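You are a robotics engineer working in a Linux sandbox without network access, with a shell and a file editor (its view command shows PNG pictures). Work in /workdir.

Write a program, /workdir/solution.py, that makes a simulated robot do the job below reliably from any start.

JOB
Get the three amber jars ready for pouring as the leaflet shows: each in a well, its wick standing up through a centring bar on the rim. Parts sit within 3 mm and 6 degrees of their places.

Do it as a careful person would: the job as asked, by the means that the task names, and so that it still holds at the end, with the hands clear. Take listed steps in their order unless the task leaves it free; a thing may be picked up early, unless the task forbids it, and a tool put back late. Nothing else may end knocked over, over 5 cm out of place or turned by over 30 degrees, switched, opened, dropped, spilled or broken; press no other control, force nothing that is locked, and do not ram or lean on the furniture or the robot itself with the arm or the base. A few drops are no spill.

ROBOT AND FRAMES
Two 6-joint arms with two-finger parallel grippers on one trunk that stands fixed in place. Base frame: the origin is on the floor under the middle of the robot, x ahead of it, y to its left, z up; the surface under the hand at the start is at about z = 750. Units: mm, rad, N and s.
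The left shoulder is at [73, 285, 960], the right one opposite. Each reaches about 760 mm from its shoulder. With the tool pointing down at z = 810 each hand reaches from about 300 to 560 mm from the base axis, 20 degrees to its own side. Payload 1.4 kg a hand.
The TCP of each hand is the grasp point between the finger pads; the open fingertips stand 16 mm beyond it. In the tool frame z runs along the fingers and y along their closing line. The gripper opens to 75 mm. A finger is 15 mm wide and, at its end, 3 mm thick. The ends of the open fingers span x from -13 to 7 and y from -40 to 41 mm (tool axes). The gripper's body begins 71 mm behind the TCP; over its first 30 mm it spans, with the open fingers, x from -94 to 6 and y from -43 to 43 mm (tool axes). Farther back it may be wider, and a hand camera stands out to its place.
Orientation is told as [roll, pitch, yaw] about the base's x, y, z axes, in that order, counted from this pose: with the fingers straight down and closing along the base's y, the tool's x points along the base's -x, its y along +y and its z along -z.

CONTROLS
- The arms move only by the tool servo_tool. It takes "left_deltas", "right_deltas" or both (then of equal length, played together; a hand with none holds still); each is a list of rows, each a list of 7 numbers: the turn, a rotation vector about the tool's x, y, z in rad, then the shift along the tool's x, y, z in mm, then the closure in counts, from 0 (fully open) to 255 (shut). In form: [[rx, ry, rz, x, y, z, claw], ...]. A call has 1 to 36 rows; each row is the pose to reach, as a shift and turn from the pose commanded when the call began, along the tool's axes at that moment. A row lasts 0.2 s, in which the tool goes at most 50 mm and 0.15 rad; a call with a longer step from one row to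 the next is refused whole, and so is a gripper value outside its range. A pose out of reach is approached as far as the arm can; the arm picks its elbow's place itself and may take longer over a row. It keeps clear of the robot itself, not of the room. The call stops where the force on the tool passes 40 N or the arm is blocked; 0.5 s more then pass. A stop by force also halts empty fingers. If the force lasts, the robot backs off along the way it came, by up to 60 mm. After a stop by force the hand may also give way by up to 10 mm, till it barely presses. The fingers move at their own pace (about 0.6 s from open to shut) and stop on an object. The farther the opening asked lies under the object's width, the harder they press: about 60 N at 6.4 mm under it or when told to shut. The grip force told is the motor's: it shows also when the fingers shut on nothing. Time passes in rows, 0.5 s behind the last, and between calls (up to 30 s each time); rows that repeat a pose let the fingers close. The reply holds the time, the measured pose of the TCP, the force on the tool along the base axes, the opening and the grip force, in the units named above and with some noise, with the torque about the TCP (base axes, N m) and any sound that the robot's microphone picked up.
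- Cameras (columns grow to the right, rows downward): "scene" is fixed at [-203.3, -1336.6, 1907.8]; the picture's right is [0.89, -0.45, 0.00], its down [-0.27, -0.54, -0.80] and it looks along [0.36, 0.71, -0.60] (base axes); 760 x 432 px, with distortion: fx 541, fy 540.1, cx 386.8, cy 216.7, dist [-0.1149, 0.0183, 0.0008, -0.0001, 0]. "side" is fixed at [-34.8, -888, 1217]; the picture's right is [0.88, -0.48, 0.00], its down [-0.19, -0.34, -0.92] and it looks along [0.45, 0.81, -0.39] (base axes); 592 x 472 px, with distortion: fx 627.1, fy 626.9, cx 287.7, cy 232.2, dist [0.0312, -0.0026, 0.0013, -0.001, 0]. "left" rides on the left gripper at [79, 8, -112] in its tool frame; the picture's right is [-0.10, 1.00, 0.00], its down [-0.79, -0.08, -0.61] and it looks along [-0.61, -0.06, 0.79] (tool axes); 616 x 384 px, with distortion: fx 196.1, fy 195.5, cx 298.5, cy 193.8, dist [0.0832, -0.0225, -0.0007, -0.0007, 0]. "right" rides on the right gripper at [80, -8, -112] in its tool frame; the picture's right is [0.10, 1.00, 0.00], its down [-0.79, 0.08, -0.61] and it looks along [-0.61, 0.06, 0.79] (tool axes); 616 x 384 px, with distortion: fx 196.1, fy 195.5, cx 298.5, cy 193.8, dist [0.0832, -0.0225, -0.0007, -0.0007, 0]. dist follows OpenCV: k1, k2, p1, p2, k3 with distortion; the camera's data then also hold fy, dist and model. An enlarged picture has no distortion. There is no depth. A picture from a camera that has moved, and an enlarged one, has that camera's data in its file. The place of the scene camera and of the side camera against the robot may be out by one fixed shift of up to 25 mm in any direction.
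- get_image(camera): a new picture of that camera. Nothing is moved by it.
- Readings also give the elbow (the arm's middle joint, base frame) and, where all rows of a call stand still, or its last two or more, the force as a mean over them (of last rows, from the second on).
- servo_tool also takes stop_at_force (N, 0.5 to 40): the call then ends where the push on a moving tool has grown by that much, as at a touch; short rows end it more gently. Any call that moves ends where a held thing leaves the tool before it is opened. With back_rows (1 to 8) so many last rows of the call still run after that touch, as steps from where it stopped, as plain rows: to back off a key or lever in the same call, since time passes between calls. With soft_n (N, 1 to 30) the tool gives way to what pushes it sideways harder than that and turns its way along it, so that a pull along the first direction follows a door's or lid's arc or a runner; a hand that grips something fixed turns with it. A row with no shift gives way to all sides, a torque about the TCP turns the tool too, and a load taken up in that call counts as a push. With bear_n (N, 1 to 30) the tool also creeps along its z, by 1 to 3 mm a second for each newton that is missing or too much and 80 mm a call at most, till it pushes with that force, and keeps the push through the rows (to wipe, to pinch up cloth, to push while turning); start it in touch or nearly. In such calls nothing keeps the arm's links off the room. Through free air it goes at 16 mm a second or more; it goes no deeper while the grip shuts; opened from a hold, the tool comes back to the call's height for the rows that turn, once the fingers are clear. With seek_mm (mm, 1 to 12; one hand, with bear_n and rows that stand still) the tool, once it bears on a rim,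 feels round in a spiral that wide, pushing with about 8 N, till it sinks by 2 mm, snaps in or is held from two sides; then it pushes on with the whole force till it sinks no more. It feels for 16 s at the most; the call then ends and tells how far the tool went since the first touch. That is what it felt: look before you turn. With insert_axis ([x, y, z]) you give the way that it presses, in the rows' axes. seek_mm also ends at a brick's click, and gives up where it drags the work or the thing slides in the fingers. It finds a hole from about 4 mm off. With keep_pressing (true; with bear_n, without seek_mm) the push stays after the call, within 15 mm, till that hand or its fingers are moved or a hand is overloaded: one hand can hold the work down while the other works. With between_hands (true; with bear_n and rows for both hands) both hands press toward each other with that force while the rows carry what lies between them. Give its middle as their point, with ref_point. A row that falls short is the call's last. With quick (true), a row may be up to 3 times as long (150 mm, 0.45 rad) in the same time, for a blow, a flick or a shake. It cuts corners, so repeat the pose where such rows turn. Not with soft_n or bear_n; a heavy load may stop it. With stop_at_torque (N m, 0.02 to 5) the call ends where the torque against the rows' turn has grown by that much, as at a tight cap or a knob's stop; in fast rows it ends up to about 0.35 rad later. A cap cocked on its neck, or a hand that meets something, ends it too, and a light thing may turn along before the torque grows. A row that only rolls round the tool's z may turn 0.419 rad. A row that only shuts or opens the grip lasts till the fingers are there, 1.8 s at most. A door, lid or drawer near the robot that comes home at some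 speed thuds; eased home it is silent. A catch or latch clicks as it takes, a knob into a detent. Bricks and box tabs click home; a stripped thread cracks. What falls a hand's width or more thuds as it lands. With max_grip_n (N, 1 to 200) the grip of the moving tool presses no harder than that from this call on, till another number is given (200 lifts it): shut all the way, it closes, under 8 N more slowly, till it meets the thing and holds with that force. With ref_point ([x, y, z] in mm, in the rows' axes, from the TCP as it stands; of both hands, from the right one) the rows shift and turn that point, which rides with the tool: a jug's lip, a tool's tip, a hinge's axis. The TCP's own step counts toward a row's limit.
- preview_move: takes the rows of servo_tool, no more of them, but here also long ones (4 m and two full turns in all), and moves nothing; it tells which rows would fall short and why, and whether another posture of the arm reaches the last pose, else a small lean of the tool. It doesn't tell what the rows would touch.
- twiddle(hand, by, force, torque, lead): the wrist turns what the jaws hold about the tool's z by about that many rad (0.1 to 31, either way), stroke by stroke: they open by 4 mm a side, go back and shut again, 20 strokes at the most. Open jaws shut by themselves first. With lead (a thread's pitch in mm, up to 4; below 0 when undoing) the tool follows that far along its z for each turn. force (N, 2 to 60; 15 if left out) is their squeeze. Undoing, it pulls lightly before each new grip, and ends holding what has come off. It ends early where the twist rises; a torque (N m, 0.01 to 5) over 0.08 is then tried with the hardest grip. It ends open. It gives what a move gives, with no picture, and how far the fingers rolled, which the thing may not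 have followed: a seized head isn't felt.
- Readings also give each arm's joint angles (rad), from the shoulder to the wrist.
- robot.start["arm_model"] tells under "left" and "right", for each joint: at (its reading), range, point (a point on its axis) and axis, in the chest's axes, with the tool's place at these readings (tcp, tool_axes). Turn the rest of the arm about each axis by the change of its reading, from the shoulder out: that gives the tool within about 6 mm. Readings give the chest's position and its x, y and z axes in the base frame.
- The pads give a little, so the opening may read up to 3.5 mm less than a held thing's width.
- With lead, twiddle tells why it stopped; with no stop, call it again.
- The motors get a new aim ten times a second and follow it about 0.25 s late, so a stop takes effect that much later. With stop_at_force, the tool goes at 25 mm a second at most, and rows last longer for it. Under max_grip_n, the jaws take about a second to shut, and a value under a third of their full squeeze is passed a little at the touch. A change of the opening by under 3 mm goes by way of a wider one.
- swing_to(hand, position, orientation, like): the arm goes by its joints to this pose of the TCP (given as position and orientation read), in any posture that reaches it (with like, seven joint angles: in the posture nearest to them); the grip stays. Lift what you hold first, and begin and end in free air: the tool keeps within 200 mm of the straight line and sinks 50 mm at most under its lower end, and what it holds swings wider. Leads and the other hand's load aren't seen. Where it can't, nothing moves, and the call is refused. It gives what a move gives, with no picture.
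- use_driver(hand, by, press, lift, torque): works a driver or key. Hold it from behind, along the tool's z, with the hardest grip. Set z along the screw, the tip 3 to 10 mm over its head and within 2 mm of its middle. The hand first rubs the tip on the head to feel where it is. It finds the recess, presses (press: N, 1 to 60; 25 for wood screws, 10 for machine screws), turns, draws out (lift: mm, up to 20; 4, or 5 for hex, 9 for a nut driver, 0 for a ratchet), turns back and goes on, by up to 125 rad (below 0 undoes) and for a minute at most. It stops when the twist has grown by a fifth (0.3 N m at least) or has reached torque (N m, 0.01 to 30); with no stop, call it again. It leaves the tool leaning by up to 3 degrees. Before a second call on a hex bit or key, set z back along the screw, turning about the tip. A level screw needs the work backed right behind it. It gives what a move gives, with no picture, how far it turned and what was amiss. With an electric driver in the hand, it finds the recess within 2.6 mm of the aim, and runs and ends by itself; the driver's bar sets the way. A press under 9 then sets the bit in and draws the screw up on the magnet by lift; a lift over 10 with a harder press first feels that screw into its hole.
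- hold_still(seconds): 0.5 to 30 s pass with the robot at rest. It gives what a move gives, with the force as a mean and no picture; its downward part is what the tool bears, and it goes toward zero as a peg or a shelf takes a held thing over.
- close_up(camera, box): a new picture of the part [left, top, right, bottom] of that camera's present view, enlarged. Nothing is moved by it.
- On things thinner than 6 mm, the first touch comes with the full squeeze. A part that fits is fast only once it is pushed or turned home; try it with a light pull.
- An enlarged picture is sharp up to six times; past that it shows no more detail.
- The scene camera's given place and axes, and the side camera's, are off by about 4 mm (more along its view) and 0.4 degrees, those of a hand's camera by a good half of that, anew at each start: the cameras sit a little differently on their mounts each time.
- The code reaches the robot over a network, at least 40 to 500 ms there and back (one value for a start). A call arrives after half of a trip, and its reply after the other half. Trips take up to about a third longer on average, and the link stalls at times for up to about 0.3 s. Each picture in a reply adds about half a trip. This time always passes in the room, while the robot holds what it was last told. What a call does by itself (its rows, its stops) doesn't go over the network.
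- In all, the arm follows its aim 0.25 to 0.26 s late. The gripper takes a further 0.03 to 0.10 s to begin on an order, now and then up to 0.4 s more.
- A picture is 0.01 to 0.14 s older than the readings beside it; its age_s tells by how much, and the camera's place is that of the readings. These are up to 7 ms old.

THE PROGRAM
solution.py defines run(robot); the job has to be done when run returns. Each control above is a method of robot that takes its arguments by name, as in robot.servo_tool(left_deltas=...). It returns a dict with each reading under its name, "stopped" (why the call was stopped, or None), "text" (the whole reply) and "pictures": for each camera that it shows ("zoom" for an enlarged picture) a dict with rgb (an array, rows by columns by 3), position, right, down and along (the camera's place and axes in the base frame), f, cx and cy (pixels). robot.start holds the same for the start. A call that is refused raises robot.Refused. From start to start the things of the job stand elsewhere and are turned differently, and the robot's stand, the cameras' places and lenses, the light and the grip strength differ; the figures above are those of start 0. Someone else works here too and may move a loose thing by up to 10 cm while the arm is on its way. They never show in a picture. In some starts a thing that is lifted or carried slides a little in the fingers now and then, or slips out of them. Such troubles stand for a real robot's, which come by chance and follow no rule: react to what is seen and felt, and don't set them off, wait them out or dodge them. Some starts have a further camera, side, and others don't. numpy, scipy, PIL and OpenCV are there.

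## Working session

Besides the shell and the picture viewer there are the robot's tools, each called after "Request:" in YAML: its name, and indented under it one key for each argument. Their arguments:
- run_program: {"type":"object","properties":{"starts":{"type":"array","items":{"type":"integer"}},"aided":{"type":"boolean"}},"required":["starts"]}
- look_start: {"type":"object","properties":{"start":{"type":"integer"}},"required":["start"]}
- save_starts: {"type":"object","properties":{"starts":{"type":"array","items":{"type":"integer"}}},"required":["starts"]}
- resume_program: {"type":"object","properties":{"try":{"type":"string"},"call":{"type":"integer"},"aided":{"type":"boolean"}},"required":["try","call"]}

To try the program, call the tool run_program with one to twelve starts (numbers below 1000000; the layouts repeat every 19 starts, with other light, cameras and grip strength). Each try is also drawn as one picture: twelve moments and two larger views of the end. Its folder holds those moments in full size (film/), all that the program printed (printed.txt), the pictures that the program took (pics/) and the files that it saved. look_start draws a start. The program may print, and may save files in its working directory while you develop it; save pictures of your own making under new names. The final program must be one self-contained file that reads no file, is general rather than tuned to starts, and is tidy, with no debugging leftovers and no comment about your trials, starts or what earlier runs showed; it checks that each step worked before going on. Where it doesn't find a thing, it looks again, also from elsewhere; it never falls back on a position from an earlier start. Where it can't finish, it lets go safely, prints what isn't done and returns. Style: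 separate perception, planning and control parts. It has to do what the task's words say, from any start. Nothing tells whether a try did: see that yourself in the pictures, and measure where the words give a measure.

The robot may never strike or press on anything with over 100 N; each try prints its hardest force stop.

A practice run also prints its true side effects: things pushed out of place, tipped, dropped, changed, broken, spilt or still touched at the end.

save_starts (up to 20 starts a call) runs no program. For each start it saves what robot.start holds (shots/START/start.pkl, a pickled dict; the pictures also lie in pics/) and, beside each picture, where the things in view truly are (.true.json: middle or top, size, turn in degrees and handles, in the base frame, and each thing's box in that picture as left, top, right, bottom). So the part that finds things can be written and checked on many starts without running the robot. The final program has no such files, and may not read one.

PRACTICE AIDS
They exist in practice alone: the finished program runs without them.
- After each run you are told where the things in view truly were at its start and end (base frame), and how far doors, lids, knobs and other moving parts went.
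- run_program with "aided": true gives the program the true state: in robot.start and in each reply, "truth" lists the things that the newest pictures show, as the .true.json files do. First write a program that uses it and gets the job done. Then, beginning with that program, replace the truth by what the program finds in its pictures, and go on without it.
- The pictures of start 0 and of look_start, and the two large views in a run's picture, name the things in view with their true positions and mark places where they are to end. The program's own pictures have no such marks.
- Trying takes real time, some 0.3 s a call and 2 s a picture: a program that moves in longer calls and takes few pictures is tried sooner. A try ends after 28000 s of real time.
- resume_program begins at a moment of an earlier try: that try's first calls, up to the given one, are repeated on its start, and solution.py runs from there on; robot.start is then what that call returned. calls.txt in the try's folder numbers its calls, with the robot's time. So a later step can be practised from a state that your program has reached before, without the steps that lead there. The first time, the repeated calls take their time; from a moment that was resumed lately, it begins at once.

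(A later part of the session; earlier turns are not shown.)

View /workdir/pics/a.png

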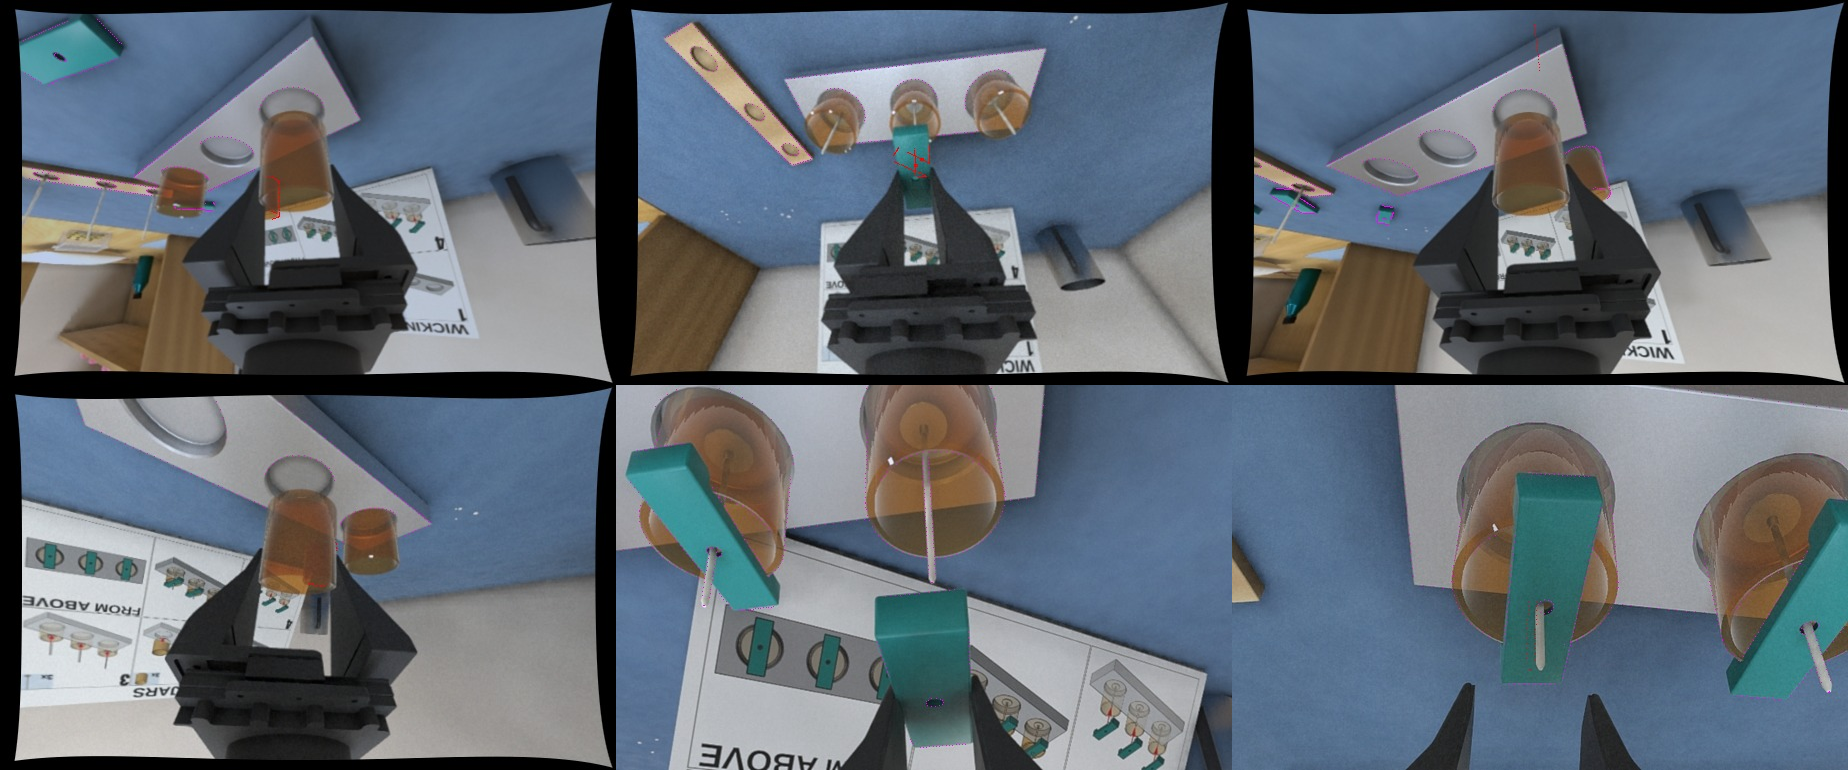

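```bash
cd /workdir && wc -l src/*.py && cat ed.py build.py
```

```text
  141 src/a_geometry.py
  225 src/b_shapes.py
  182 src/c_vision.py
   81 src/d_finder.py
  135 src/e_belief.py
  193 src/f_world.py
  215 src/g_planner.py
  134 src/h_arm.py
  149 src/i_handler.py
  176 src/j_job.py
 1631 total
def sub(f,a,b):
    f='/workdir/src/'+f+'.py' if '/' not in f else f
    s=open(f).read();assert s.count(a)==1,(f,a,s.count(a));open(f,'w').write(s.replace(a,b))
def between(f,a,b,new):
    f='/workdir/src/'+f+'.py' if '/' not in f else f
    s=open(f).read();i=s.index(a);j=s.index(b,i) if b else len(s);open(f,'w').write(s[:i]+new+s[j:])
import glob,sys
parts=[open(f).read().strip('\n') for f in sorted(glob.glob('/workdir/src/*.py'))]
s='\n\n\n'.join(parts)+'\n'
open('/workdir/dev/sol.py','w').write(s)
extra=''.join('\n\n'+open('/workdir/dev/'+a+'.py').read() for a in sys.argv[1:])
open('/workdir/solution.py','w').write(s+extra)
```

```bash
cd /workdir && cat src/a_geometry.py src/b_shapes.py
```

```text
"""Makes three votive jars ready for pouring: jars into the wells of the cooling plate, a wick
into each jar, and a centring bar over each wick, lying across the plate.

Perception fits edge models of the parts to the pictures and keeps them, together with the
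errors of the arms and cameras, in one Kalman filter. Planning chooses hand, grasp and route
with a model of the arms. Control moves the soft arms under the eye of the hand cameras.
Lengths are in mm, angles in rad, and poses are 4 x 4 matrices.
"""
from collections import Counter, namedtuple
from itertools import product

import cv2
import numpy as np
from scipy.linalg import block_diag
from scipy.optimize import linear_sum_assignment
from scipy.spatial.transform import Rotation

# ======================================================================================
# Geometry
# ======================================================================================

DEG = np.pi / 180
TABLE_Z = 750.0
SIDES = ("left", "right")
X, Y, Z = np.eye(3)
FINGERS_DOWN = np.diag([-1.0, 1.0, -1.0, 1.0])


def shift(x=0.0, y=0.0, z=0.0):
    """Translation; arrays give a stack of poses."""
    offset = np.stack(np.broadcast_arrays(x, y, z), axis=-1)
    pose = np.tile(np.eye(4), offset.shape[:-1] + (1, 1))
    pose[..., :3, 3] = offset
    return pose


def turn(axis, angle):
    """Rotation about "x", "y" or "z"; an array of angles gives a stack of poses."""
    i, j = {"x": (1, 2), "y": (2, 0), "z": (0, 1)}[axis]
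    pose = np.tile(np.eye(4), np.shape(angle) + (1, 1))
    pose[..., i, i] = pose[..., j, j] = np.cos(angle)
    pose[..., j, i] = np.sin(angle)
    pose[..., i, j] = -np.sin(angle)
    return pose


def invert(pose):
    return np.linalg.inv(pose)


def carry(pose, points):
    """Points (..., n, 3) of a frame, expressed in the frame that the pose is given in."""
    return points @ np.swapaxes(pose[..., :3, :3], -1, -2) + pose[..., None, :3, 3]


def to_pose(step):
    """Pose from a shift and a rotation vector."""
    pose = shift(*step[:3])
    pose[:3, :3] = Rotation.from_rotvec(step[3:]).as_matrix()
    return pose


def to_step(pose):
    return np.r_[pose[:3, 3], Rotation.from_matrix(pose[:3, :3]).as_rotvec()]


def adjoint(pose):
    """Matrix that takes a small step in a frame to the same step in the frame's parent."""
    rotation = pose[:3, :3]
    return np.block([[rotation, np.cross(pose[:3, 3], rotation.T).T], [0 * rotation, rotation]])


def unit(vectors):
    return vectors / (np.linalg.norm(vectors, axis=-1, keepdims=True) + 1e-12)


def heading(pose):
    return np.arctan2(pose[..., 1, 0], pose[..., 0, 0])


def tilt(pose):
    return np.arccos(np.clip(pose[..., 2, 2], -1, 1))


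def apart(first, second):
    """Level distance between two poses."""
    return np.linalg.norm(first[..., :2, 3] - second[..., :2, 3], axis=-1)


def ramp(value, low, high):
    return np.clip((value - low) / (high - low), 0, 1)


class Kinematics:
    """One arm: base turn, shoulder, elbow, wrist pitch, wrist yaw and tool roll."""

    SHOULDER, UPPER_ARM, FOREARM, ELBOW_KINK = 20.0, 264.0, 252.24, 0.2402
    WRIST, HAND, CRANK = 73.9, 166.6, 44.0
    LOWEST = np.array([-1.3, -0.6, 0.62, -1.47, 0.35, -1.95])
    HIGHEST = np.array([1.4, 1.95, 2.75, 1.47, 2.79, 1.95])

    def __init__(self, side, start):
        self.sign = 1 if side == "right" else -1
        upright, shoulder = start["arm_model"][side]["point"][:2]
        self.base = np.add(start["chest position"], [upright[0], upright[1], shoulder[2]])

    def links(self, joints):
        """Frames of the elbow, the wrist and the tool."""
        q = np.moveaxis(np.asarray(joints, float), -1, 0)
        shoulder = shift(*self.base) @ turn("z", self.sign * q[0]) @ shift(x=self.SHOULDER)
        elbow = (shoulder @ turn("y", q[1]) @ shift(z=self.UPPER_ARM)
                 @ turn("y", q[2] - self.ELBOW_KINK))
        wrist = elbow @ shift(z=self.FOREARM) @ turn("y", q[3] + self.ELBOW_KINK)
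        tool = (wrist @ shift(z=self.WRIST) @ turn("x", self.sign * (q[4] - np.pi / 2))
                @ turn("z", self.sign * q[5]) @ shift(x=self.CRANK, z=self.HAND))
        return elbow, wrist, tool

    def forward(self, joints):
        return self.links(joints)[2]

    def inverse(self, pose):
        """Joint angles for a tool pose; out of reach, the elbow is at its limit."""
        centre = carry(pose, np.array([[-self.CRANK, 0, -self.HAND]]))[..., 0, :] - self.base
        swing = np.arctan2(centre[..., 1], centre[..., 0])
        local = turn("z", -swing) @ pose
        pitch = np.arctan2(local[..., 0, 2], local[..., 2, 2]) % (2 * np.pi)
        yaw = -np.arcsin(np.clip(local[..., 1, 2], -1, 1))
        roll = np.arctan2(local[..., 1, 0], local[..., 1, 1])
        out = np.hypot(centre[..., 0], centre[..., 1]) - self.SHOULDER - self.WRIST * np.sin(pitch)
        up = centre[..., 2] - self.WRIST * np.cos(pitch)
        upper, fore = self.UPPER_ARM, self.FOREARM
        cosine = (out ** 2 + up ** 2 - upper ** 2 - fore ** 2) / (2 * upper * fore)
        bend = np.maximum(np.arccos(np.clip(cosine, -1, 1)), self.LOWEST[2] - self.ELBOW_KINK)
        lift = np.arctan2(out, up) - np.arctan2(fore * np.sin(bend), upper + fore * np.cos(bend))
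        elbow = bend + self.ELBOW_KINK
        return np.stack([self.sign * swing, lift, elbow, pitch - lift - elbow,
                         np.pi / 2 + self.sign * yaw, self.sign * roll], axis=-1)

    def margin(self, joints):
        """How far the joint nearest to a limit is inside it."""
        return np.minimum(joints - self.LOWEST, self.HIGHEST - joints).min(axis=-1)
# ======================================================================================
# Perception: shapes of the parts
# ======================================================================================

# Weights of lightness, warmth and greenness that are larger inside an edge than outside it.
LIGHTER, WARMER, GREENER = np.eye(3)
PALER = 0.7 * LIGHTER + 0.5 * WARMER
ANY_TINT = np.zeros(3)

Edges = namedtuple("Edges", "points tangents outward tints")
Rest = namedtuple("Rest", "pose length width heights")


def join(pieces):
    return Edges(*(np.concatenate(field) for field in zip(*pieces)))


def edge(points, tangents, outward, tint, eye, rounding):
    """Edge samples; round a rounded edge, the contour that the eye sees."""
    tangents = np.broadcast_to(tangents, points.shape)
    across = np.cross(tangents, eye - points)
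    distance = np.linalg.norm(across, axis=1, keepdims=True)
    across = unit(across) * np.sign(np.sum(across * outward, axis=1, keepdims=True))
    reach = rounding / np.sqrt(1 - np.minimum(rounding / distance, 0.9) ** 2)
    return Edges(points + reach * across, tangents, across, np.broadcast_to(tint, points.shape))


def line(start, end, outward, tint, eye, rounding=0.0, spacing=2.5):
    start, span = np.array(start, float), np.subtract(end, start, dtype=float)
    count = max(2, int(np.linalg.norm(span) / spacing))
    points = start + np.outer((np.arange(count) + 0.5) / count, span)
    return edge(points, unit(span), outward, tint, eye, rounding)


def arc(centre, radius, tint, eye, middle=0.0, half=np.pi, rounding=0.0, spacing=2.5):
    count = max(6, int(2 * half * radius / spacing))
    angles = middle + half * ((2 * np.arange(count) + 1) / count - 1)
    radial = np.c_[np.cos(angles), np.sin(angles), np.zeros(count)]
    return edge(np.add(centre, radius * radial), np.cross(Z, radial), radial, tint, eye, rounding)


def rectangle(half_x, half_y, z, tint, eye, spacing):
    return [line(sign * out * reach - along * (half - 2) + z * Z,
                 sign * out * reach + along * (half - 2) + z * Z, sign * out, tint, eye, 0, spacing)
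            for out, reach, along, half in ((X, half_x, Y, half_y), (Y, half_y, X, half_x))
            for sign in (-1, 1)]


def beyond(excess):
    """Signed distance from a solid, given how far a point exceeds each of its bounds."""
    return np.linalg.norm(np.maximum(excess, 0), axis=-1) + np.minimum(excess.max(axis=-1), 0)


def box_distance(points, size):
    half = np.divide(size, 2)
    return beyond(np.abs(points - half * Z) - half)


def cylinder_distance(points, radius, height):
    return beyond(np.stack([np.hypot(points[..., 0], points[..., 1]) - radius,
                            np.abs(points[..., 2] - height / 2) - height / 2], axis=-1))


class Shape:
    """A part in its own frame, whose origin is the middle of its foot."""

    name = ""
    size = (0.0, 0.0, 0.0)
    weight = 0.0
    is_round = False

    def distance(self, points):
        return box_distance(points, self.size)

    def corners(self):
        return np.array([[x, y, z] for x in (-0.5, 0.5) for y in (-0.5, 0.5)
                         for z in (0, 1)]) * self.size

    def hull(self):
        shares = np.linspace(-0.5, 0.5, 4)
        foot = np.array([[x, y, 0] for x in shares for y in shares])
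        foot = unit(foot) / 2 if self.is_round else foot
        return np.vstack([foot, foot + Z]) * self.size

    def spins(self):
        """The turns about its axis that leave the part as it is."""
        return turn("z", np.arange(0, 360, 10 if self.is_round else 180) * DEG)


class Plate(Shape):
    name = "cooling plate"
    size = (270.0, 85.0, 24.0)
    colour = "pale"
    rests = [Rest(np.eye(4), 270, 85, [24])]
    WELLS = (-88.0, 0.0, 88.0)
    WELL_FLOOR, WELL_MOUTH, BEVEL = 12.0, 28.2, 0.35

    def edges(self, eye):
        length, width, top = self.size
        outline = rectangle(length / 2 - self.BEVEL, width / 2 - self.BEVEL, top, PALER, eye, 4)
        wells = [arc((x, 0, top), self.WELL_MOUTH, -LIGHTER, eye, np.arctan2(eye[1], eye[0] - x),
                     75 * DEG, spacing=4) for x in self.WELLS]
        return join(outline + wells)


class Stand(Shape):
    name = "wick stand"
    size = (170.0, 40.0, 10.0)
    colour = "wood"
    rests = [Rest(np.eye(4), 170, 40, [7])]
    POCKETS = (-60.0, 0.0, 60.0)
    POCKET_FLOOR, POCKET_MOUTH, BEVEL = 6.0, 11.15, 0.25

    def edges(self, eye):
        length, width, top = self.size
        outline = rectangle(length / 2 - self.BEVEL, width / 2 - self.BEVEL, top, PALER, eye, 3)
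        pockets = [arc((x, 0, top), self.POCKET_MOUTH, -PALER, eye, spacing=5)
                   for x in self.POCKETS]
        return join(outline + pockets)


class Jar(Shape):
    name = "jar"
    size = (52.0, 52.0, 58.0)
    weight = 0.9
    colour = "amber"
    rests = [Rest(np.eye(4), 48, 48, [4, 54])]
    is_round = True
    RADIUS, MOUTH, HEIGHT, FLOOR, ROUNDING = 26.0, 23.0, 58.0, 7.0, 0.8

    def distance(self, points):
        return np.maximum(cylinder_distance(points, self.RADIUS, self.HEIGHT),
                          -cylinder_distance(points - self.FLOOR * Z, self.MOUTH, 2 * self.HEIGHT))

    def edges(self, eye):
        toward = np.arctan2(eye[1], eye[0])
        near = np.arccos(min(0.99, self.RADIUS / np.hypot(eye[0], eye[1])))
        side = unit(np.cross(Z, eye))
        core, soft = self.RADIUS - self.ROUNDING, self.ROUNDING
        pieces = [line(2 * Z, (self.HEIGHT - 2) * Z, sign * side, WARMER, eye, self.RADIUS)
                  for sign in (-1, 1)]
        pieces += [
            arc(soft * Z, core, WARMER, eye, toward, near, soft),
            arc((self.HEIGHT - soft) * Z, core, WARMER, eye, toward + np.pi, np.pi - near, soft),
            arc(self.HEIGHT * Z, self.MOUTH, GREENER, eye, toward, 0.7 * near, spacing=2)]
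        return join(pieces)


class Wick(Shape):
    name = "wick"
    size = (20.0, 20.0, 83.0)
    is_round = True
    TAB, TAB_TOP, STEM, HEIGHT = 10.0, 0.5, 1.25, 83.0

    def distance(self, points):
        return np.minimum(cylinder_distance(points, self.STEM, self.HEIGHT),
                          cylinder_distance(points, self.TAB, 2 * self.TAB_TOP))

    def edges(self, eye):
        side = unit(np.cross(Z, eye))
        tip = self.HEIGHT * Z
        pieces = [line(18 * Z, tip - 3 * Z, sign * side, ANY_TINT, eye, self.STEM, spacing=2)
                  for sign in (-1, 1)]
        pieces += [line(tip - 0.2 * side, tip + 0.2 * side, Z, ANY_TINT, eye, spacing=0.065),
                   arc(self.TAB_TOP * Z, self.TAB, ANY_TINT, eye, np.arctan2(eye[1], eye[0]),
                       0.9 * np.pi, spacing=1.2)]
        return join(pieces)


class Bar(Shape):
    name = "centring bar"
    size = (72.0, 22.0, 12.0)
    colour = "teal"
    rests = [Rest(np.eye(4), 72, 22, [7])]
    ARCH, SPAN, HOLE, ROUNDING = 6.0, 23.0, 2.65, 1.0

    def edges(self, eye):
        soft = self.ROUNDING
        x, y, top = self.size[0] / 2 - soft, self.size[1] / 2 - soft, self.size[2] - soft
        pieces = [arc(self.size[2] * Z, self.HOLE, -LIGHTER, eye, spacing=1.2)]
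        for sign in (-1, 1):
            level = soft if sign * eye[0] > x else top
            pieces.append(line((sign * x, 1 - y, level), (sign * x, y - 1, level), sign * X,
                               GREENER, eye, soft, spacing=1.2))
            half, level = (self.SPAN, self.ARCH - soft / 2) if sign * eye[1] > y else (x - 1, top)
            pieces.append(line((-half, sign * y, level), (half, sign * y, level), sign * Y,
                               GREENER, eye, soft, spacing=2))
        return join(pieces)


class Fingers(Shape):
    """The two fingers in the tool frame; their corners are given from the plane of the pad."""

    name = "fingers"
    BACK = np.array([[5.5, 2.7, 14.5], [5.5, 7.5, -11.9], [5.5, 22.66, -48.0]])
    SLOPE = np.array([[-14.66, 0.0, 6.0], [-37.2, 0.0, -28.0]])
    TIP = np.array([[4.5, 0.8, 16.5], [4.5, 2.0, 16.5]])
    HEEL = np.array([[-94.0, 0.0, -55.0], [-94.0, 25.0, -55.0], [6.0, 0.0, -62.0],
                     [6.0, 26.0, -62.0]])

    def __init__(self, opening):
        self.opening = opening

    def spread(self, corners, sign):
        return (corners + self.opening / 2 * Y) * [1, sign, 1]

    def blocks(self):
        """Convex pieces that together make up the fingers and the gripper's body."""
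        tip = np.vstack([self.BACK[:2], self.BACK[:2] * [1, 0, 1], self.TIP, self.SLOPE[:1]])
        root = np.vstack([self.BACK[1:], self.BACK[1:] * [1, 0, 1], self.SLOPE, self.HEEL])
        body = np.array([[x, y, z] for x in (-94, 10) for y in (-62, 62) for z in (-60, -125)])
        return [self.spread(part, sign) for part in (tip, root) for sign in (-1, 1)] + [body]

    def edges(self, eye):
        pieces = []
        for sign in (-1, 1):
            back, slope, tip = (self.spread(c, sign) for c in (self.BACK, self.SLOPE, self.TIP))
            pieces += [line(*back[:2], sign * Y, -LIGHTER, eye, spacing=1.5),
                       line(*back[1:], sign * Y, -LIGHTER, eye),
                       line(*slope, -sign * Y, -LIGHTER, eye),
                       line(*tip, Z, -LIGHTER, eye, spacing=0.2)]
        return join(pieces)


PLATE, STAND, JAR, WICK, BAR = Plate(), Stand(), Jar(), Wick(), Bar()
```

```bash
cd /workdir && cat src/c_vision.py src/d_finder.py src/e_belief.py
```

```text
# ======================================================================================
# Perception: fitting a shape to a picture
# ======================================================================================

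Fit = namedtuple("Fit", "step covariance support")
LEAST_CONTRAST = 0.035
TABLE_COLOUR = np.float32([85, 110, 140])


def sample(image, pixels):
    """Values of an image at a (rows, columns, 2) array of pixel positions."""
    pixels = pixels.astype(np.float32)
    return cv2.remap(image, pixels[..., 0], pixels[..., 1], cv2.INTER_LINEAR)


def features(rgb, blur):
    """Lightness, warmth and greenness of a smoothed picture."""
    smooth = cv2.GaussianBlur(rgb, (0, 0), blur) + 12
    red, green, blue = np.moveaxis(np.log(smooth), -1, 0)
    return np.dstack([smooth.mean(axis=2), red - blue, 2 * green - red - blue])


class View:
    """A picture without distortion, with a mask of the pixels that the gripper leaves free."""

    def __init__(self, camera, picture):
        self.camera = camera
        self.focal = picture["f"]
        self.centre = np.array([picture["cx"], picture["cy"]]) - 0.5
        self.rgb = np.asarray(picture["rgb"], np.float32)
        self.inside = np.ones(self.rgb.shape[:2], np.float32)
        if picture.get("dist") is not None:
            self._undistort(picture)
        self.inside = cv2.erode(self.inside, np.ones((7, 7)), borderValue=0)
        self.free = self.inside.copy()
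        self._balance()
        self.features = features(self.rgb, 0.8)

    def _balance(self):
        """Evens out exposure and colour cast, taking the blue table as the standard."""
        lightness, warmth, greenness = np.moveaxis(features(self.rgb, 2.0), -1, 0)
        table = (warmth < -0.13) & (np.abs(greenness) < 0.25) & (lightness > 55)
        if table.sum() > 500:
            self.rgb = self.rgb * (TABLE_COLOUR / np.maximum(np.median(self.rgb[table], axis=0), 1))

    def _undistort(self, picture):
        ideal = np.array([[self.focal, 0, self.centre[0]], [0, self.focal, self.centre[1]], Z])
        lens = ideal.copy()
        lens[1, 1] = picture.get("fy", self.focal)
        pixels, _ = cv2.initUndistortRectifyMap(lens, np.array(picture["dist"], float), None,
                                                ideal, self.rgb.shape[1::-1], cv2.CV_32FC2)
        self.rgb, self.inside = sample(self.rgb, pixels), sample(self.inside, pixels)

    def project(self, points):
        """Pixels of points in the camera's frame; those behind it fall outside the picture."""
        pixels = self.focal * points[..., :2] / np.maximum(points[..., 2:], 1.0) + self.centre
        return np.where(points[..., 2:] > 1.0, np.clip(pixels, -5000, 5000), -5000)

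    def cover(self, corners):
        """Marks a convex block, given in the camera's frame, as hiding what is behind it."""
        hull = cv2.convexHull(np.round(self.project(corners)).astype(np.int32))
        cv2.fillConvexPoly(self.free, hull, 0)
        cv2.polylines(self.free, [hull], True, 0, thickness=int(4 + self.focal / 120))


class EdgeFitter:
    """Finds the step from a shape's expected pose in the camera to the pose that is seen.

    Blur may swell or shrink the whole outline by a part of a pixel, which is fitted as well.
    """

    SWELL = 0.4
    LEAST_SAMPLES = 14
    INDEPENDENT_SAMPLES = 14
    WIDEST_SEARCH = 14.0

    def __init__(self, view, shape, pose, covariance, hidden):
        self.view, self.shape, self.pose, self.hidden = view, shape, pose, hidden
        self.covariance = covariance
        self.mask = view.inside if isinstance(shape, Fingers) else view.free

    def fit(self):
        """A Fit, or None if too little of the shape is in view."""
        step = self._search()
        if step is None:
            return None
        prior = invert(block_diag(self.covariance, self.SWELL ** 2))
        for reach in (7.0, 5.0, 3.5, 2.5, 2.5):
            edges, pixels, normals, motion = self._contour(step)
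            if len(pixels) < self.LEAST_SAMPLES:
                return None
            offsets, found = self._nearest_edges(pixels, normals, edges.tints, reach)
            slopes = np.c_[np.einsum("nk,nkj->nj", normals, motion), np.ones(len(pixels))]
            offsets += slopes[:, :6] @ step
            depth = np.median(carry(self.pose, edges.points)[:, 2])
            noise = np.hypot(0.45, 0.1 * self.view.focal / depth)
            share = min(1.0, self.INDEPENDENT_SAMPLES / len(pixels)) / noise ** 2
            solution = np.r_[step, 0]
            for width in np.linspace(reach / 1.5, reach / 3.5, 4):
                weights = found * share / (1 + ((offsets - slopes @ solution) / width) ** 2) ** 2
                information = prior + slopes.T @ (weights[:, None] * slopes)
                solution = np.linalg.solve(information, slopes.T @ (weights * offsets))
            step = solution[:6]
        support = np.mean(found & (np.abs(offsets - slopes @ solution) < 2.5 * noise))
        return Fit(step, invert(information)[:6, :6], support)

    def _contour(self, step):
        """Visible edge samples, their pixels, outward normals and motion per unit of step."""
        pose = self.pose @ to_pose(step)
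        edges = self.shape.edges(invert(pose)[:3, 3])
        spots = carry(pose, edges.points)
        visible = (sample(self.mask, self.view.project(spots)[None])[0] > 0.99) & ~self.hidden(spots)
        edges = Edges(*(field[visible] for field in edges))

        def pixels_of(points):
            return self.view.project(carry(pose, points))

        pixels = pixels_of(edges.points)
        normals = unit(pixels_of(edges.points + 0.01 * edges.tangents) - pixels)[:, ::-1] * [1, -1]
        outward = pixels_of(edges.points + 0.01 * edges.outward) - pixels
        normals *= np.sign(np.sum(normals * outward, axis=1, keepdims=True))
        moves = [X, Y, Z] + [np.cross(axis, edges.points) for axis in (X, Y, Z)]
        motion = np.stack([pixels_of(edges.points + 1e-4 * m) - pixels for m in moves], -1) / 1e-4
        return edges, pixels, normals, motion

    @staticmethod
    def _contrast(inner, outer, lightness, tints):
        """Contrast across edges (on the first axis) in the sense of their tints.

        Warmth is capped, so that a jar's faint outline counts for more than its glowing core.
        """
        change = inner - outer
        change[..., 0] /= lightness + 1
        unsigned = 0.6 * np.hypot(change[..., 0], change[..., 1])
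        change[..., 1] = np.tanh(3 * inner[..., 1] + 0.5) / 3 - np.tanh(3 * outer[..., 1] + 0.5) / 3
        signed = np.einsum("nsk,nk->ns", change, tints)
        return np.where(tints.any(axis=1)[:, None], signed, unsigned)

    def _nearest_edges(self, pixels, normals, tints, reach):
        """Offset along each normal to the best edge, and whether there is one."""
        offsets = np.arange(-reach - 1.5, reach + 1.6, 0.5)
        spots = pixels[:, None] + offsets[:, None] * normals[:, None]
        along = (normals[:, ::-1] * [1, -1])[:, None]
        profile = sum(sample(self.view.features, spots + k * along) for k in (-1.2, 0, 1.2)) / 3
        lightness = profile[..., 0].mean(axis=1, keepdims=True)
        contrast = self._contrast(profile[:, :-4], profile[:, 4:], lightness, tints)
        before, here, after = contrast[:, :-2], contrast[:, 1:-1], contrast[:, 2:]
        offsets = offsets[3:-3]
        peaks = here * ((here >= before) & (here >= after) & (here > LEAST_CONTRAST))
        best = np.arange(len(pixels)), np.argmax(peaks * np.exp(-(offsets / reach) ** 2), axis=1)
        bend = np.minimum(before - 2 * here + after, -1e-9)[best]
        return offsets[best[1]] + np.clip((before - after)[best] / bend, -1, 1) / 4, peaks[best] > 0

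    def _search(self, trials=1500):
        """Annealed random search among the poses that the covariance allows."""
        random = np.random.default_rng(0)
        limit = np.diag([1, 1, 1, 0, 0, 0]) / self.WIDEST_SEARCH ** 2
        root = np.linalg.cholesky(invert(invert(self.covariance) + limit))
        best, spread = np.zeros(6), 1.3 * np.eye(6)
        blur = None
        while blur is None or blur > 1.2:
            edges, pixels, normals, motion = self._contour(root @ best)
            if len(pixels) < self.LEAST_SAMPLES:
                return None
            motion = motion @ root
            if blur is None:
                blur = np.sqrt(np.mean(np.sum(motion ** 2, axis=2))) / 1.5
            blur = float(np.clip(blur / 1.6, 1.2, 8.0))
            image = features(self.view.rgb, 0.6 * blur)
            moves = random.normal(size=(trials, 6)) @ spread.T
            moves[0] = 0
            spots = pixels[:, None] + np.swapaxes(motion @ moves.T, 1, 2)
            inner = sample(image, spots - blur * normals[:, None])
            outer = sample(image, spots + blur * normals[:, None])
            lightness = (inner + outer)[..., 0] / 2
            contrast = np.tanh(4 * self._contrast(inner, outer, lightness, edges.tints))
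            scores = (np.mean(contrast * sample(self.mask, spots), axis=0)
                      - 0.004 * np.sum((best + moves) ** 2, axis=1))
            elite = moves[np.argsort(-scores)[:40]]
            best = best + elite[0]
            spread = np.linalg.cholesky(1.2 * np.cov(elite.T) + 0.03 * spread @ spread.T)
        return root @ best
# ======================================================================================
# Perception: finding parts on the table
# ======================================================================================

CELL = 3.0
GRID = np.stack(np.meshgrid(np.arange(90, 960, CELL), np.arange(-720, 720, CELL)), axis=-1)


def disc(radius):
    size = 2 * int(radius / CELL) + 1
    return cv2.getStructuringElement(cv2.MORPH_ELLIPSE, (size, size))


def classify(view):
    """How much each pixel has each colour."""
    lightness, warmth, greenness = np.moveaxis(view.features, -1, 0)
    plain = ramp(greenness, 0.33, 0.18)
    return {"table": ramp(warmth, -0.16, -0.27) * plain * ramp(lightness, 48, 62),
            "teal": (1 - plain) * ramp(warmth, 0.05, -0.15),
            "pale": ramp(warmth, -0.26, -0.12) * ramp(warmth, 0.5, 0.3) * ramp(lightness, 92, 112),
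            "wood": ramp(warmth, 0.08, 0.3) * ramp(lightness, 115, 140),
            "amber": ramp(warmth, -0.08, 0.2) * ramp(lightness, 158, 130),
            "any": np.ones_like(plain)}


class Finder:
    """Lays a view out on level planes and seeks patches with a part's colour and outline."""

    RIM = (4.0, 13.0)
    FLATTEST_VIEW = 0.45

    def __init__(self, view, camera):
        self.view, self.camera = view, camera
        self.colours = classify(view)

    def layer(self, colour, heights):
        """The share of a colour that is seen over each cell, averaged over some heights."""
        layers = []
        for height in heights:
            points = np.dstack([GRID, np.full(GRID.shape[:2], TABLE_Z + height)])
            steep = unit(self.camera[:3, 3] - points)[..., 2] > self.FLATTEST_VIEW
            pixels = self.view.project(carry(invert(self.camera), points))
            layers.append(steep * sample(self.colours[colour] * self.view.free, pixels))
        return np.mean(layers, axis=0)

    def bare_table(self):
        """The cells of the largest blue patch."""
        blue = (self.layer("table", [0]) > 0.5).astype(np.uint8)
        _, labels = cv2.connectedComponents(cv2.morphologyEx(blue, cv2.MORPH_OPEN, disc(6)))
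        return labels == 1 + np.argmax(np.bincount(labels.ravel(), minlength=2)[1:])

    def find(self, colour, rest, most=5):
        """Likely poses of a part that rests in a given way, the best first."""
        seen, own, table = (self.layer(name, rest.heights) for name in ("any", colour, "table"))
        best, best_angle = np.zeros_like(own), np.zeros_like(own)
        for angle, core, rim in self._templates(rest):
            core_seen, rim_seen = (cv2.filter2D(seen, -1, part) + 1e-3 for part in (core, rim))
            score = (cv2.filter2D(own, -1, core) / core_seen ** 0.75
                     - 0.6 * cv2.filter2D(own, -1, rim) / rim_seen)
            score *= (core_seen > 0.75) & (cv2.filter2D(table, -1, rim) > 0.35)
            best_angle[score > best] = angle
            best = np.maximum(best, score)
        poses = []
        while len(poses) < most and best.max() > 0.45:
            cell = np.unravel_index(best.argmax(), best.shape)
            poses.append(shift(*GRID[cell], TABLE_Z) @ turn("z", float(best_angle[cell])) @ rest.pose)
            best[np.linalg.norm(GRID - GRID[cell], axis=-1) < 0.7 * rest.length] = 0
        return poses

    def _templates(self, rest):
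        """For each angle, the weights of the cells within an outline and of those round it."""
        reach = int((np.hypot(rest.length, rest.width) / 2 + self.RIM[1]) / CELL)
        x, y = CELL * np.array(np.meshgrid(*2 * [np.arange(-reach, reach + 1)]))
        is_disc = rest.length == rest.width
        for angle in np.arange(0, np.pi, np.pi if is_disc else 12 / rest.length):
            along = np.abs(x * np.cos(angle) + y * np.sin(angle)) - rest.length / 2
            across = np.abs(y * np.cos(angle) - x * np.sin(angle)) - rest.width / 2
            outside = np.hypot(x, y) - rest.width / 2 if is_disc else np.maximum(along, across)
            core = ramp(outside, CELL / 2, -CELL / 2)
            rim = 1.0 * (outside > self.RIM[0]) * (outside < self.RIM[1])
            yield angle, core / core.sum(), rim / rim.sum()
# ======================================================================================
# Perception: one Kalman filter for the arms, their cameras and the parts
# ======================================================================================


def spreads(level, height, tipping, turning):
    """Standard deviations of a pose: two in mm and two in degrees."""
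    return np.array([level, level, height, tipping * DEG, tipping * DEG, turning * DEG])


class Belief:
    """The joint uncertainty of all frames; each of them owns some slots of the error state."""

    PICTURE_JITTER = spreads(0.1, 0.1, 0.1, 0.1)

    def __init__(self):
        self.covariance = np.zeros((0, 0))
        self.frames = []

    def enrol(self, frame, deviations):
        first = len(self.covariance)
        self.covariance = block_diag(self.covariance, np.diag(np.square(deviations)))
        self.frames.append(frame)
        return slice(first, len(self.covariance))

    def relation(self, frame, camera):
        """Slopes and covariance of the error of a frame as a camera sees it, in its own axes."""
        slopes = adjoint(invert(frame.pose)) @ (frame.slopes() - camera.slopes())
        return slopes, slopes @ self.covariance @ slopes.T + np.diag(self.PICTURE_JITTER ** 2)

    def absorb(self, frame, camera, step, covariance):
        """Shares out what a camera has learnt about a frame among all frames."""
        slopes, expected = self.relation(frame, camera)
        gain = self.covariance @ slopes.T @ invert(expected)
        self.covariance -= gain @ (expected - covariance) @ gain.T
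        self.covariance = (self.covariance + self.covariance.T) / 2
        for member in self.frames:
            member.correct(gain[member.slots] @ step)


class Frame:
    """An uncertain pose that rides on a parent frame, or rests in the room if there is none."""

    def __init__(self, belief, parent, local, deviations):
        self.belief, self.parent, self.local = belief, parent, local
        self.slots = belief.enrol(self, deviations)

    @property
    def pose(self):
        return self.parent.pose @ self.local if self.parent else self.local

    def slopes(self):
        """The frame's motion in the base frame per unit of each error."""
        slopes = self.parent.slopes() if self.parent else np.zeros((6, len(self.belief.covariance)))
        slopes[:, self.slots] += adjoint(self.pose)
        return slopes

    def correct(self, error):
        self.local = self.local @ to_pose(error)

    def loosen(self, deviations, pivot=np.eye(4)):
        """Allows for unseen motion along and about the axes of a pivot in this frame."""
        root = adjoint(pivot) * deviations
        self.belief.covariance[self.slots, self.slots] += root @ root.T

    def attach(self, parent, local, deviations, pivot=np.eye(4)):
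        self.parent, self.local = parent, local
        self.belief.covariance[self.slots] = self.belief.covariance[:, self.slots] = 0
        self.loosen(deviations, pivot)


class Hand:
    """The true tool frame: the read joint angles with a shifted base, offsets and play.

    An arm is set up so that its offsets leave the TCP in place in the home posture.
    """

    MOUNTS = {"left": to_pose([79.6, 7.75, -111.7, -0.4962, -0.5469, 1.6017]),
              "right": to_pose([79.6, -7.75, -111.7, -0.5338, -0.4835, 1.4153])}
    MOUNT_ERROR = spreads(1.5, 3.0, 0.25, 0.25)
    HOME = np.array([0.0, 0.14, 1.58, 1.42, np.pi / 2, 0.0])
    OFFSETS = np.array([2.5, 2.5, 2.5, 0.009, 0.01, 0.01, 0.04, 0.025, 0.045])
    DRIFT_PER_ROOT_RAD = np.array([0.6, 0.6, 0.8, 0.001, 0.001, 0.001, 0.002, 0.002, 0.002])
    PLAY = np.array([1.5, 1.0, 1.0, 3.0, 3.0, 3.0]) * 1e-3

    def __init__(self, belief, side, start):
        self.belief, self.side = belief, side
        self.kinematics = Kinematics(side, start)
        self.errors = np.zeros(15)
        self.slots = belief.enrol(self, np.r_[self.OFFSETS, self.PLAY])
        self.camera = Frame(belief, self, self.MOUNTS[side], self.MOUNT_ERROR)
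        self.joints, self.opening = self._readings(start)
        self.pose = self._pose_with(self.errors)

    def _readings(self, reply):
        read = shift(*reply[self.side + "_position"])
        read[:3, :3] = Rotation.from_euler("xyz", reply[self.side + "_orientation"]).as_matrix()
        return self.kinematics.inverse(read @ FINGERS_DOWN), reply[self.side + "_opening"]

    def feel(self, reply):
        """Takes in the readings after a move, which lets the errors drift and frees the play."""
        before = self.joints
        self.joints, self.opening = self._readings(reply)
        drift = self.DRIFT_PER_ROOT_RAD * np.sqrt(np.linalg.norm(self.joints - before))
        play = slice(self.slots.stop - 6, self.slots.stop)
        self.errors[9:] = self.belief.covariance[play] = self.belief.covariance[:, play] = 0
        self.belief.covariance[self.slots, self.slots] += np.diag(np.r_[drift, self.PLAY] ** 2)
        self.pose = self._pose_with(self.errors)

    def _base(self, errors):
        read, bent = self.kinematics.forward([self.HOME, self.HOME + errors[3:9]])
        return shift(*errors[:3] + (read - bent)[:3, 3])

    def _pose_with(self, errors):
        return self._base(errors) @ self.kinematics.forward(self.joints + errors[3:9] + errors[9:])

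    def joints_for(self, pose):
        """The joint readings at which the tool truly has a pose."""
        return self.kinematics.inverse(invert(self._base(self.errors)) @ pose) - self.errors[3:9]

    def links_at(self, joints):
        """The true frames of elbow, wrist and tool at some joint readings."""
        return [self._base(self.errors) @ link
                for link in self.kinematics.links(joints + self.errors[3:9])]

    def slopes(self):
        slopes = np.zeros((6, len(self.belief.covariance)))
        back = invert(self.pose)
        slopes[:, self.slots] = np.transpose([to_step(self._pose_with(self.errors + nudge) @ back)
                                              for nudge in 1e-6 * np.eye(15)]) / 1e-6
        return slopes

    def correct(self, error):
        self.errors += error
        self.pose = self._pose_with(self.errors)
```

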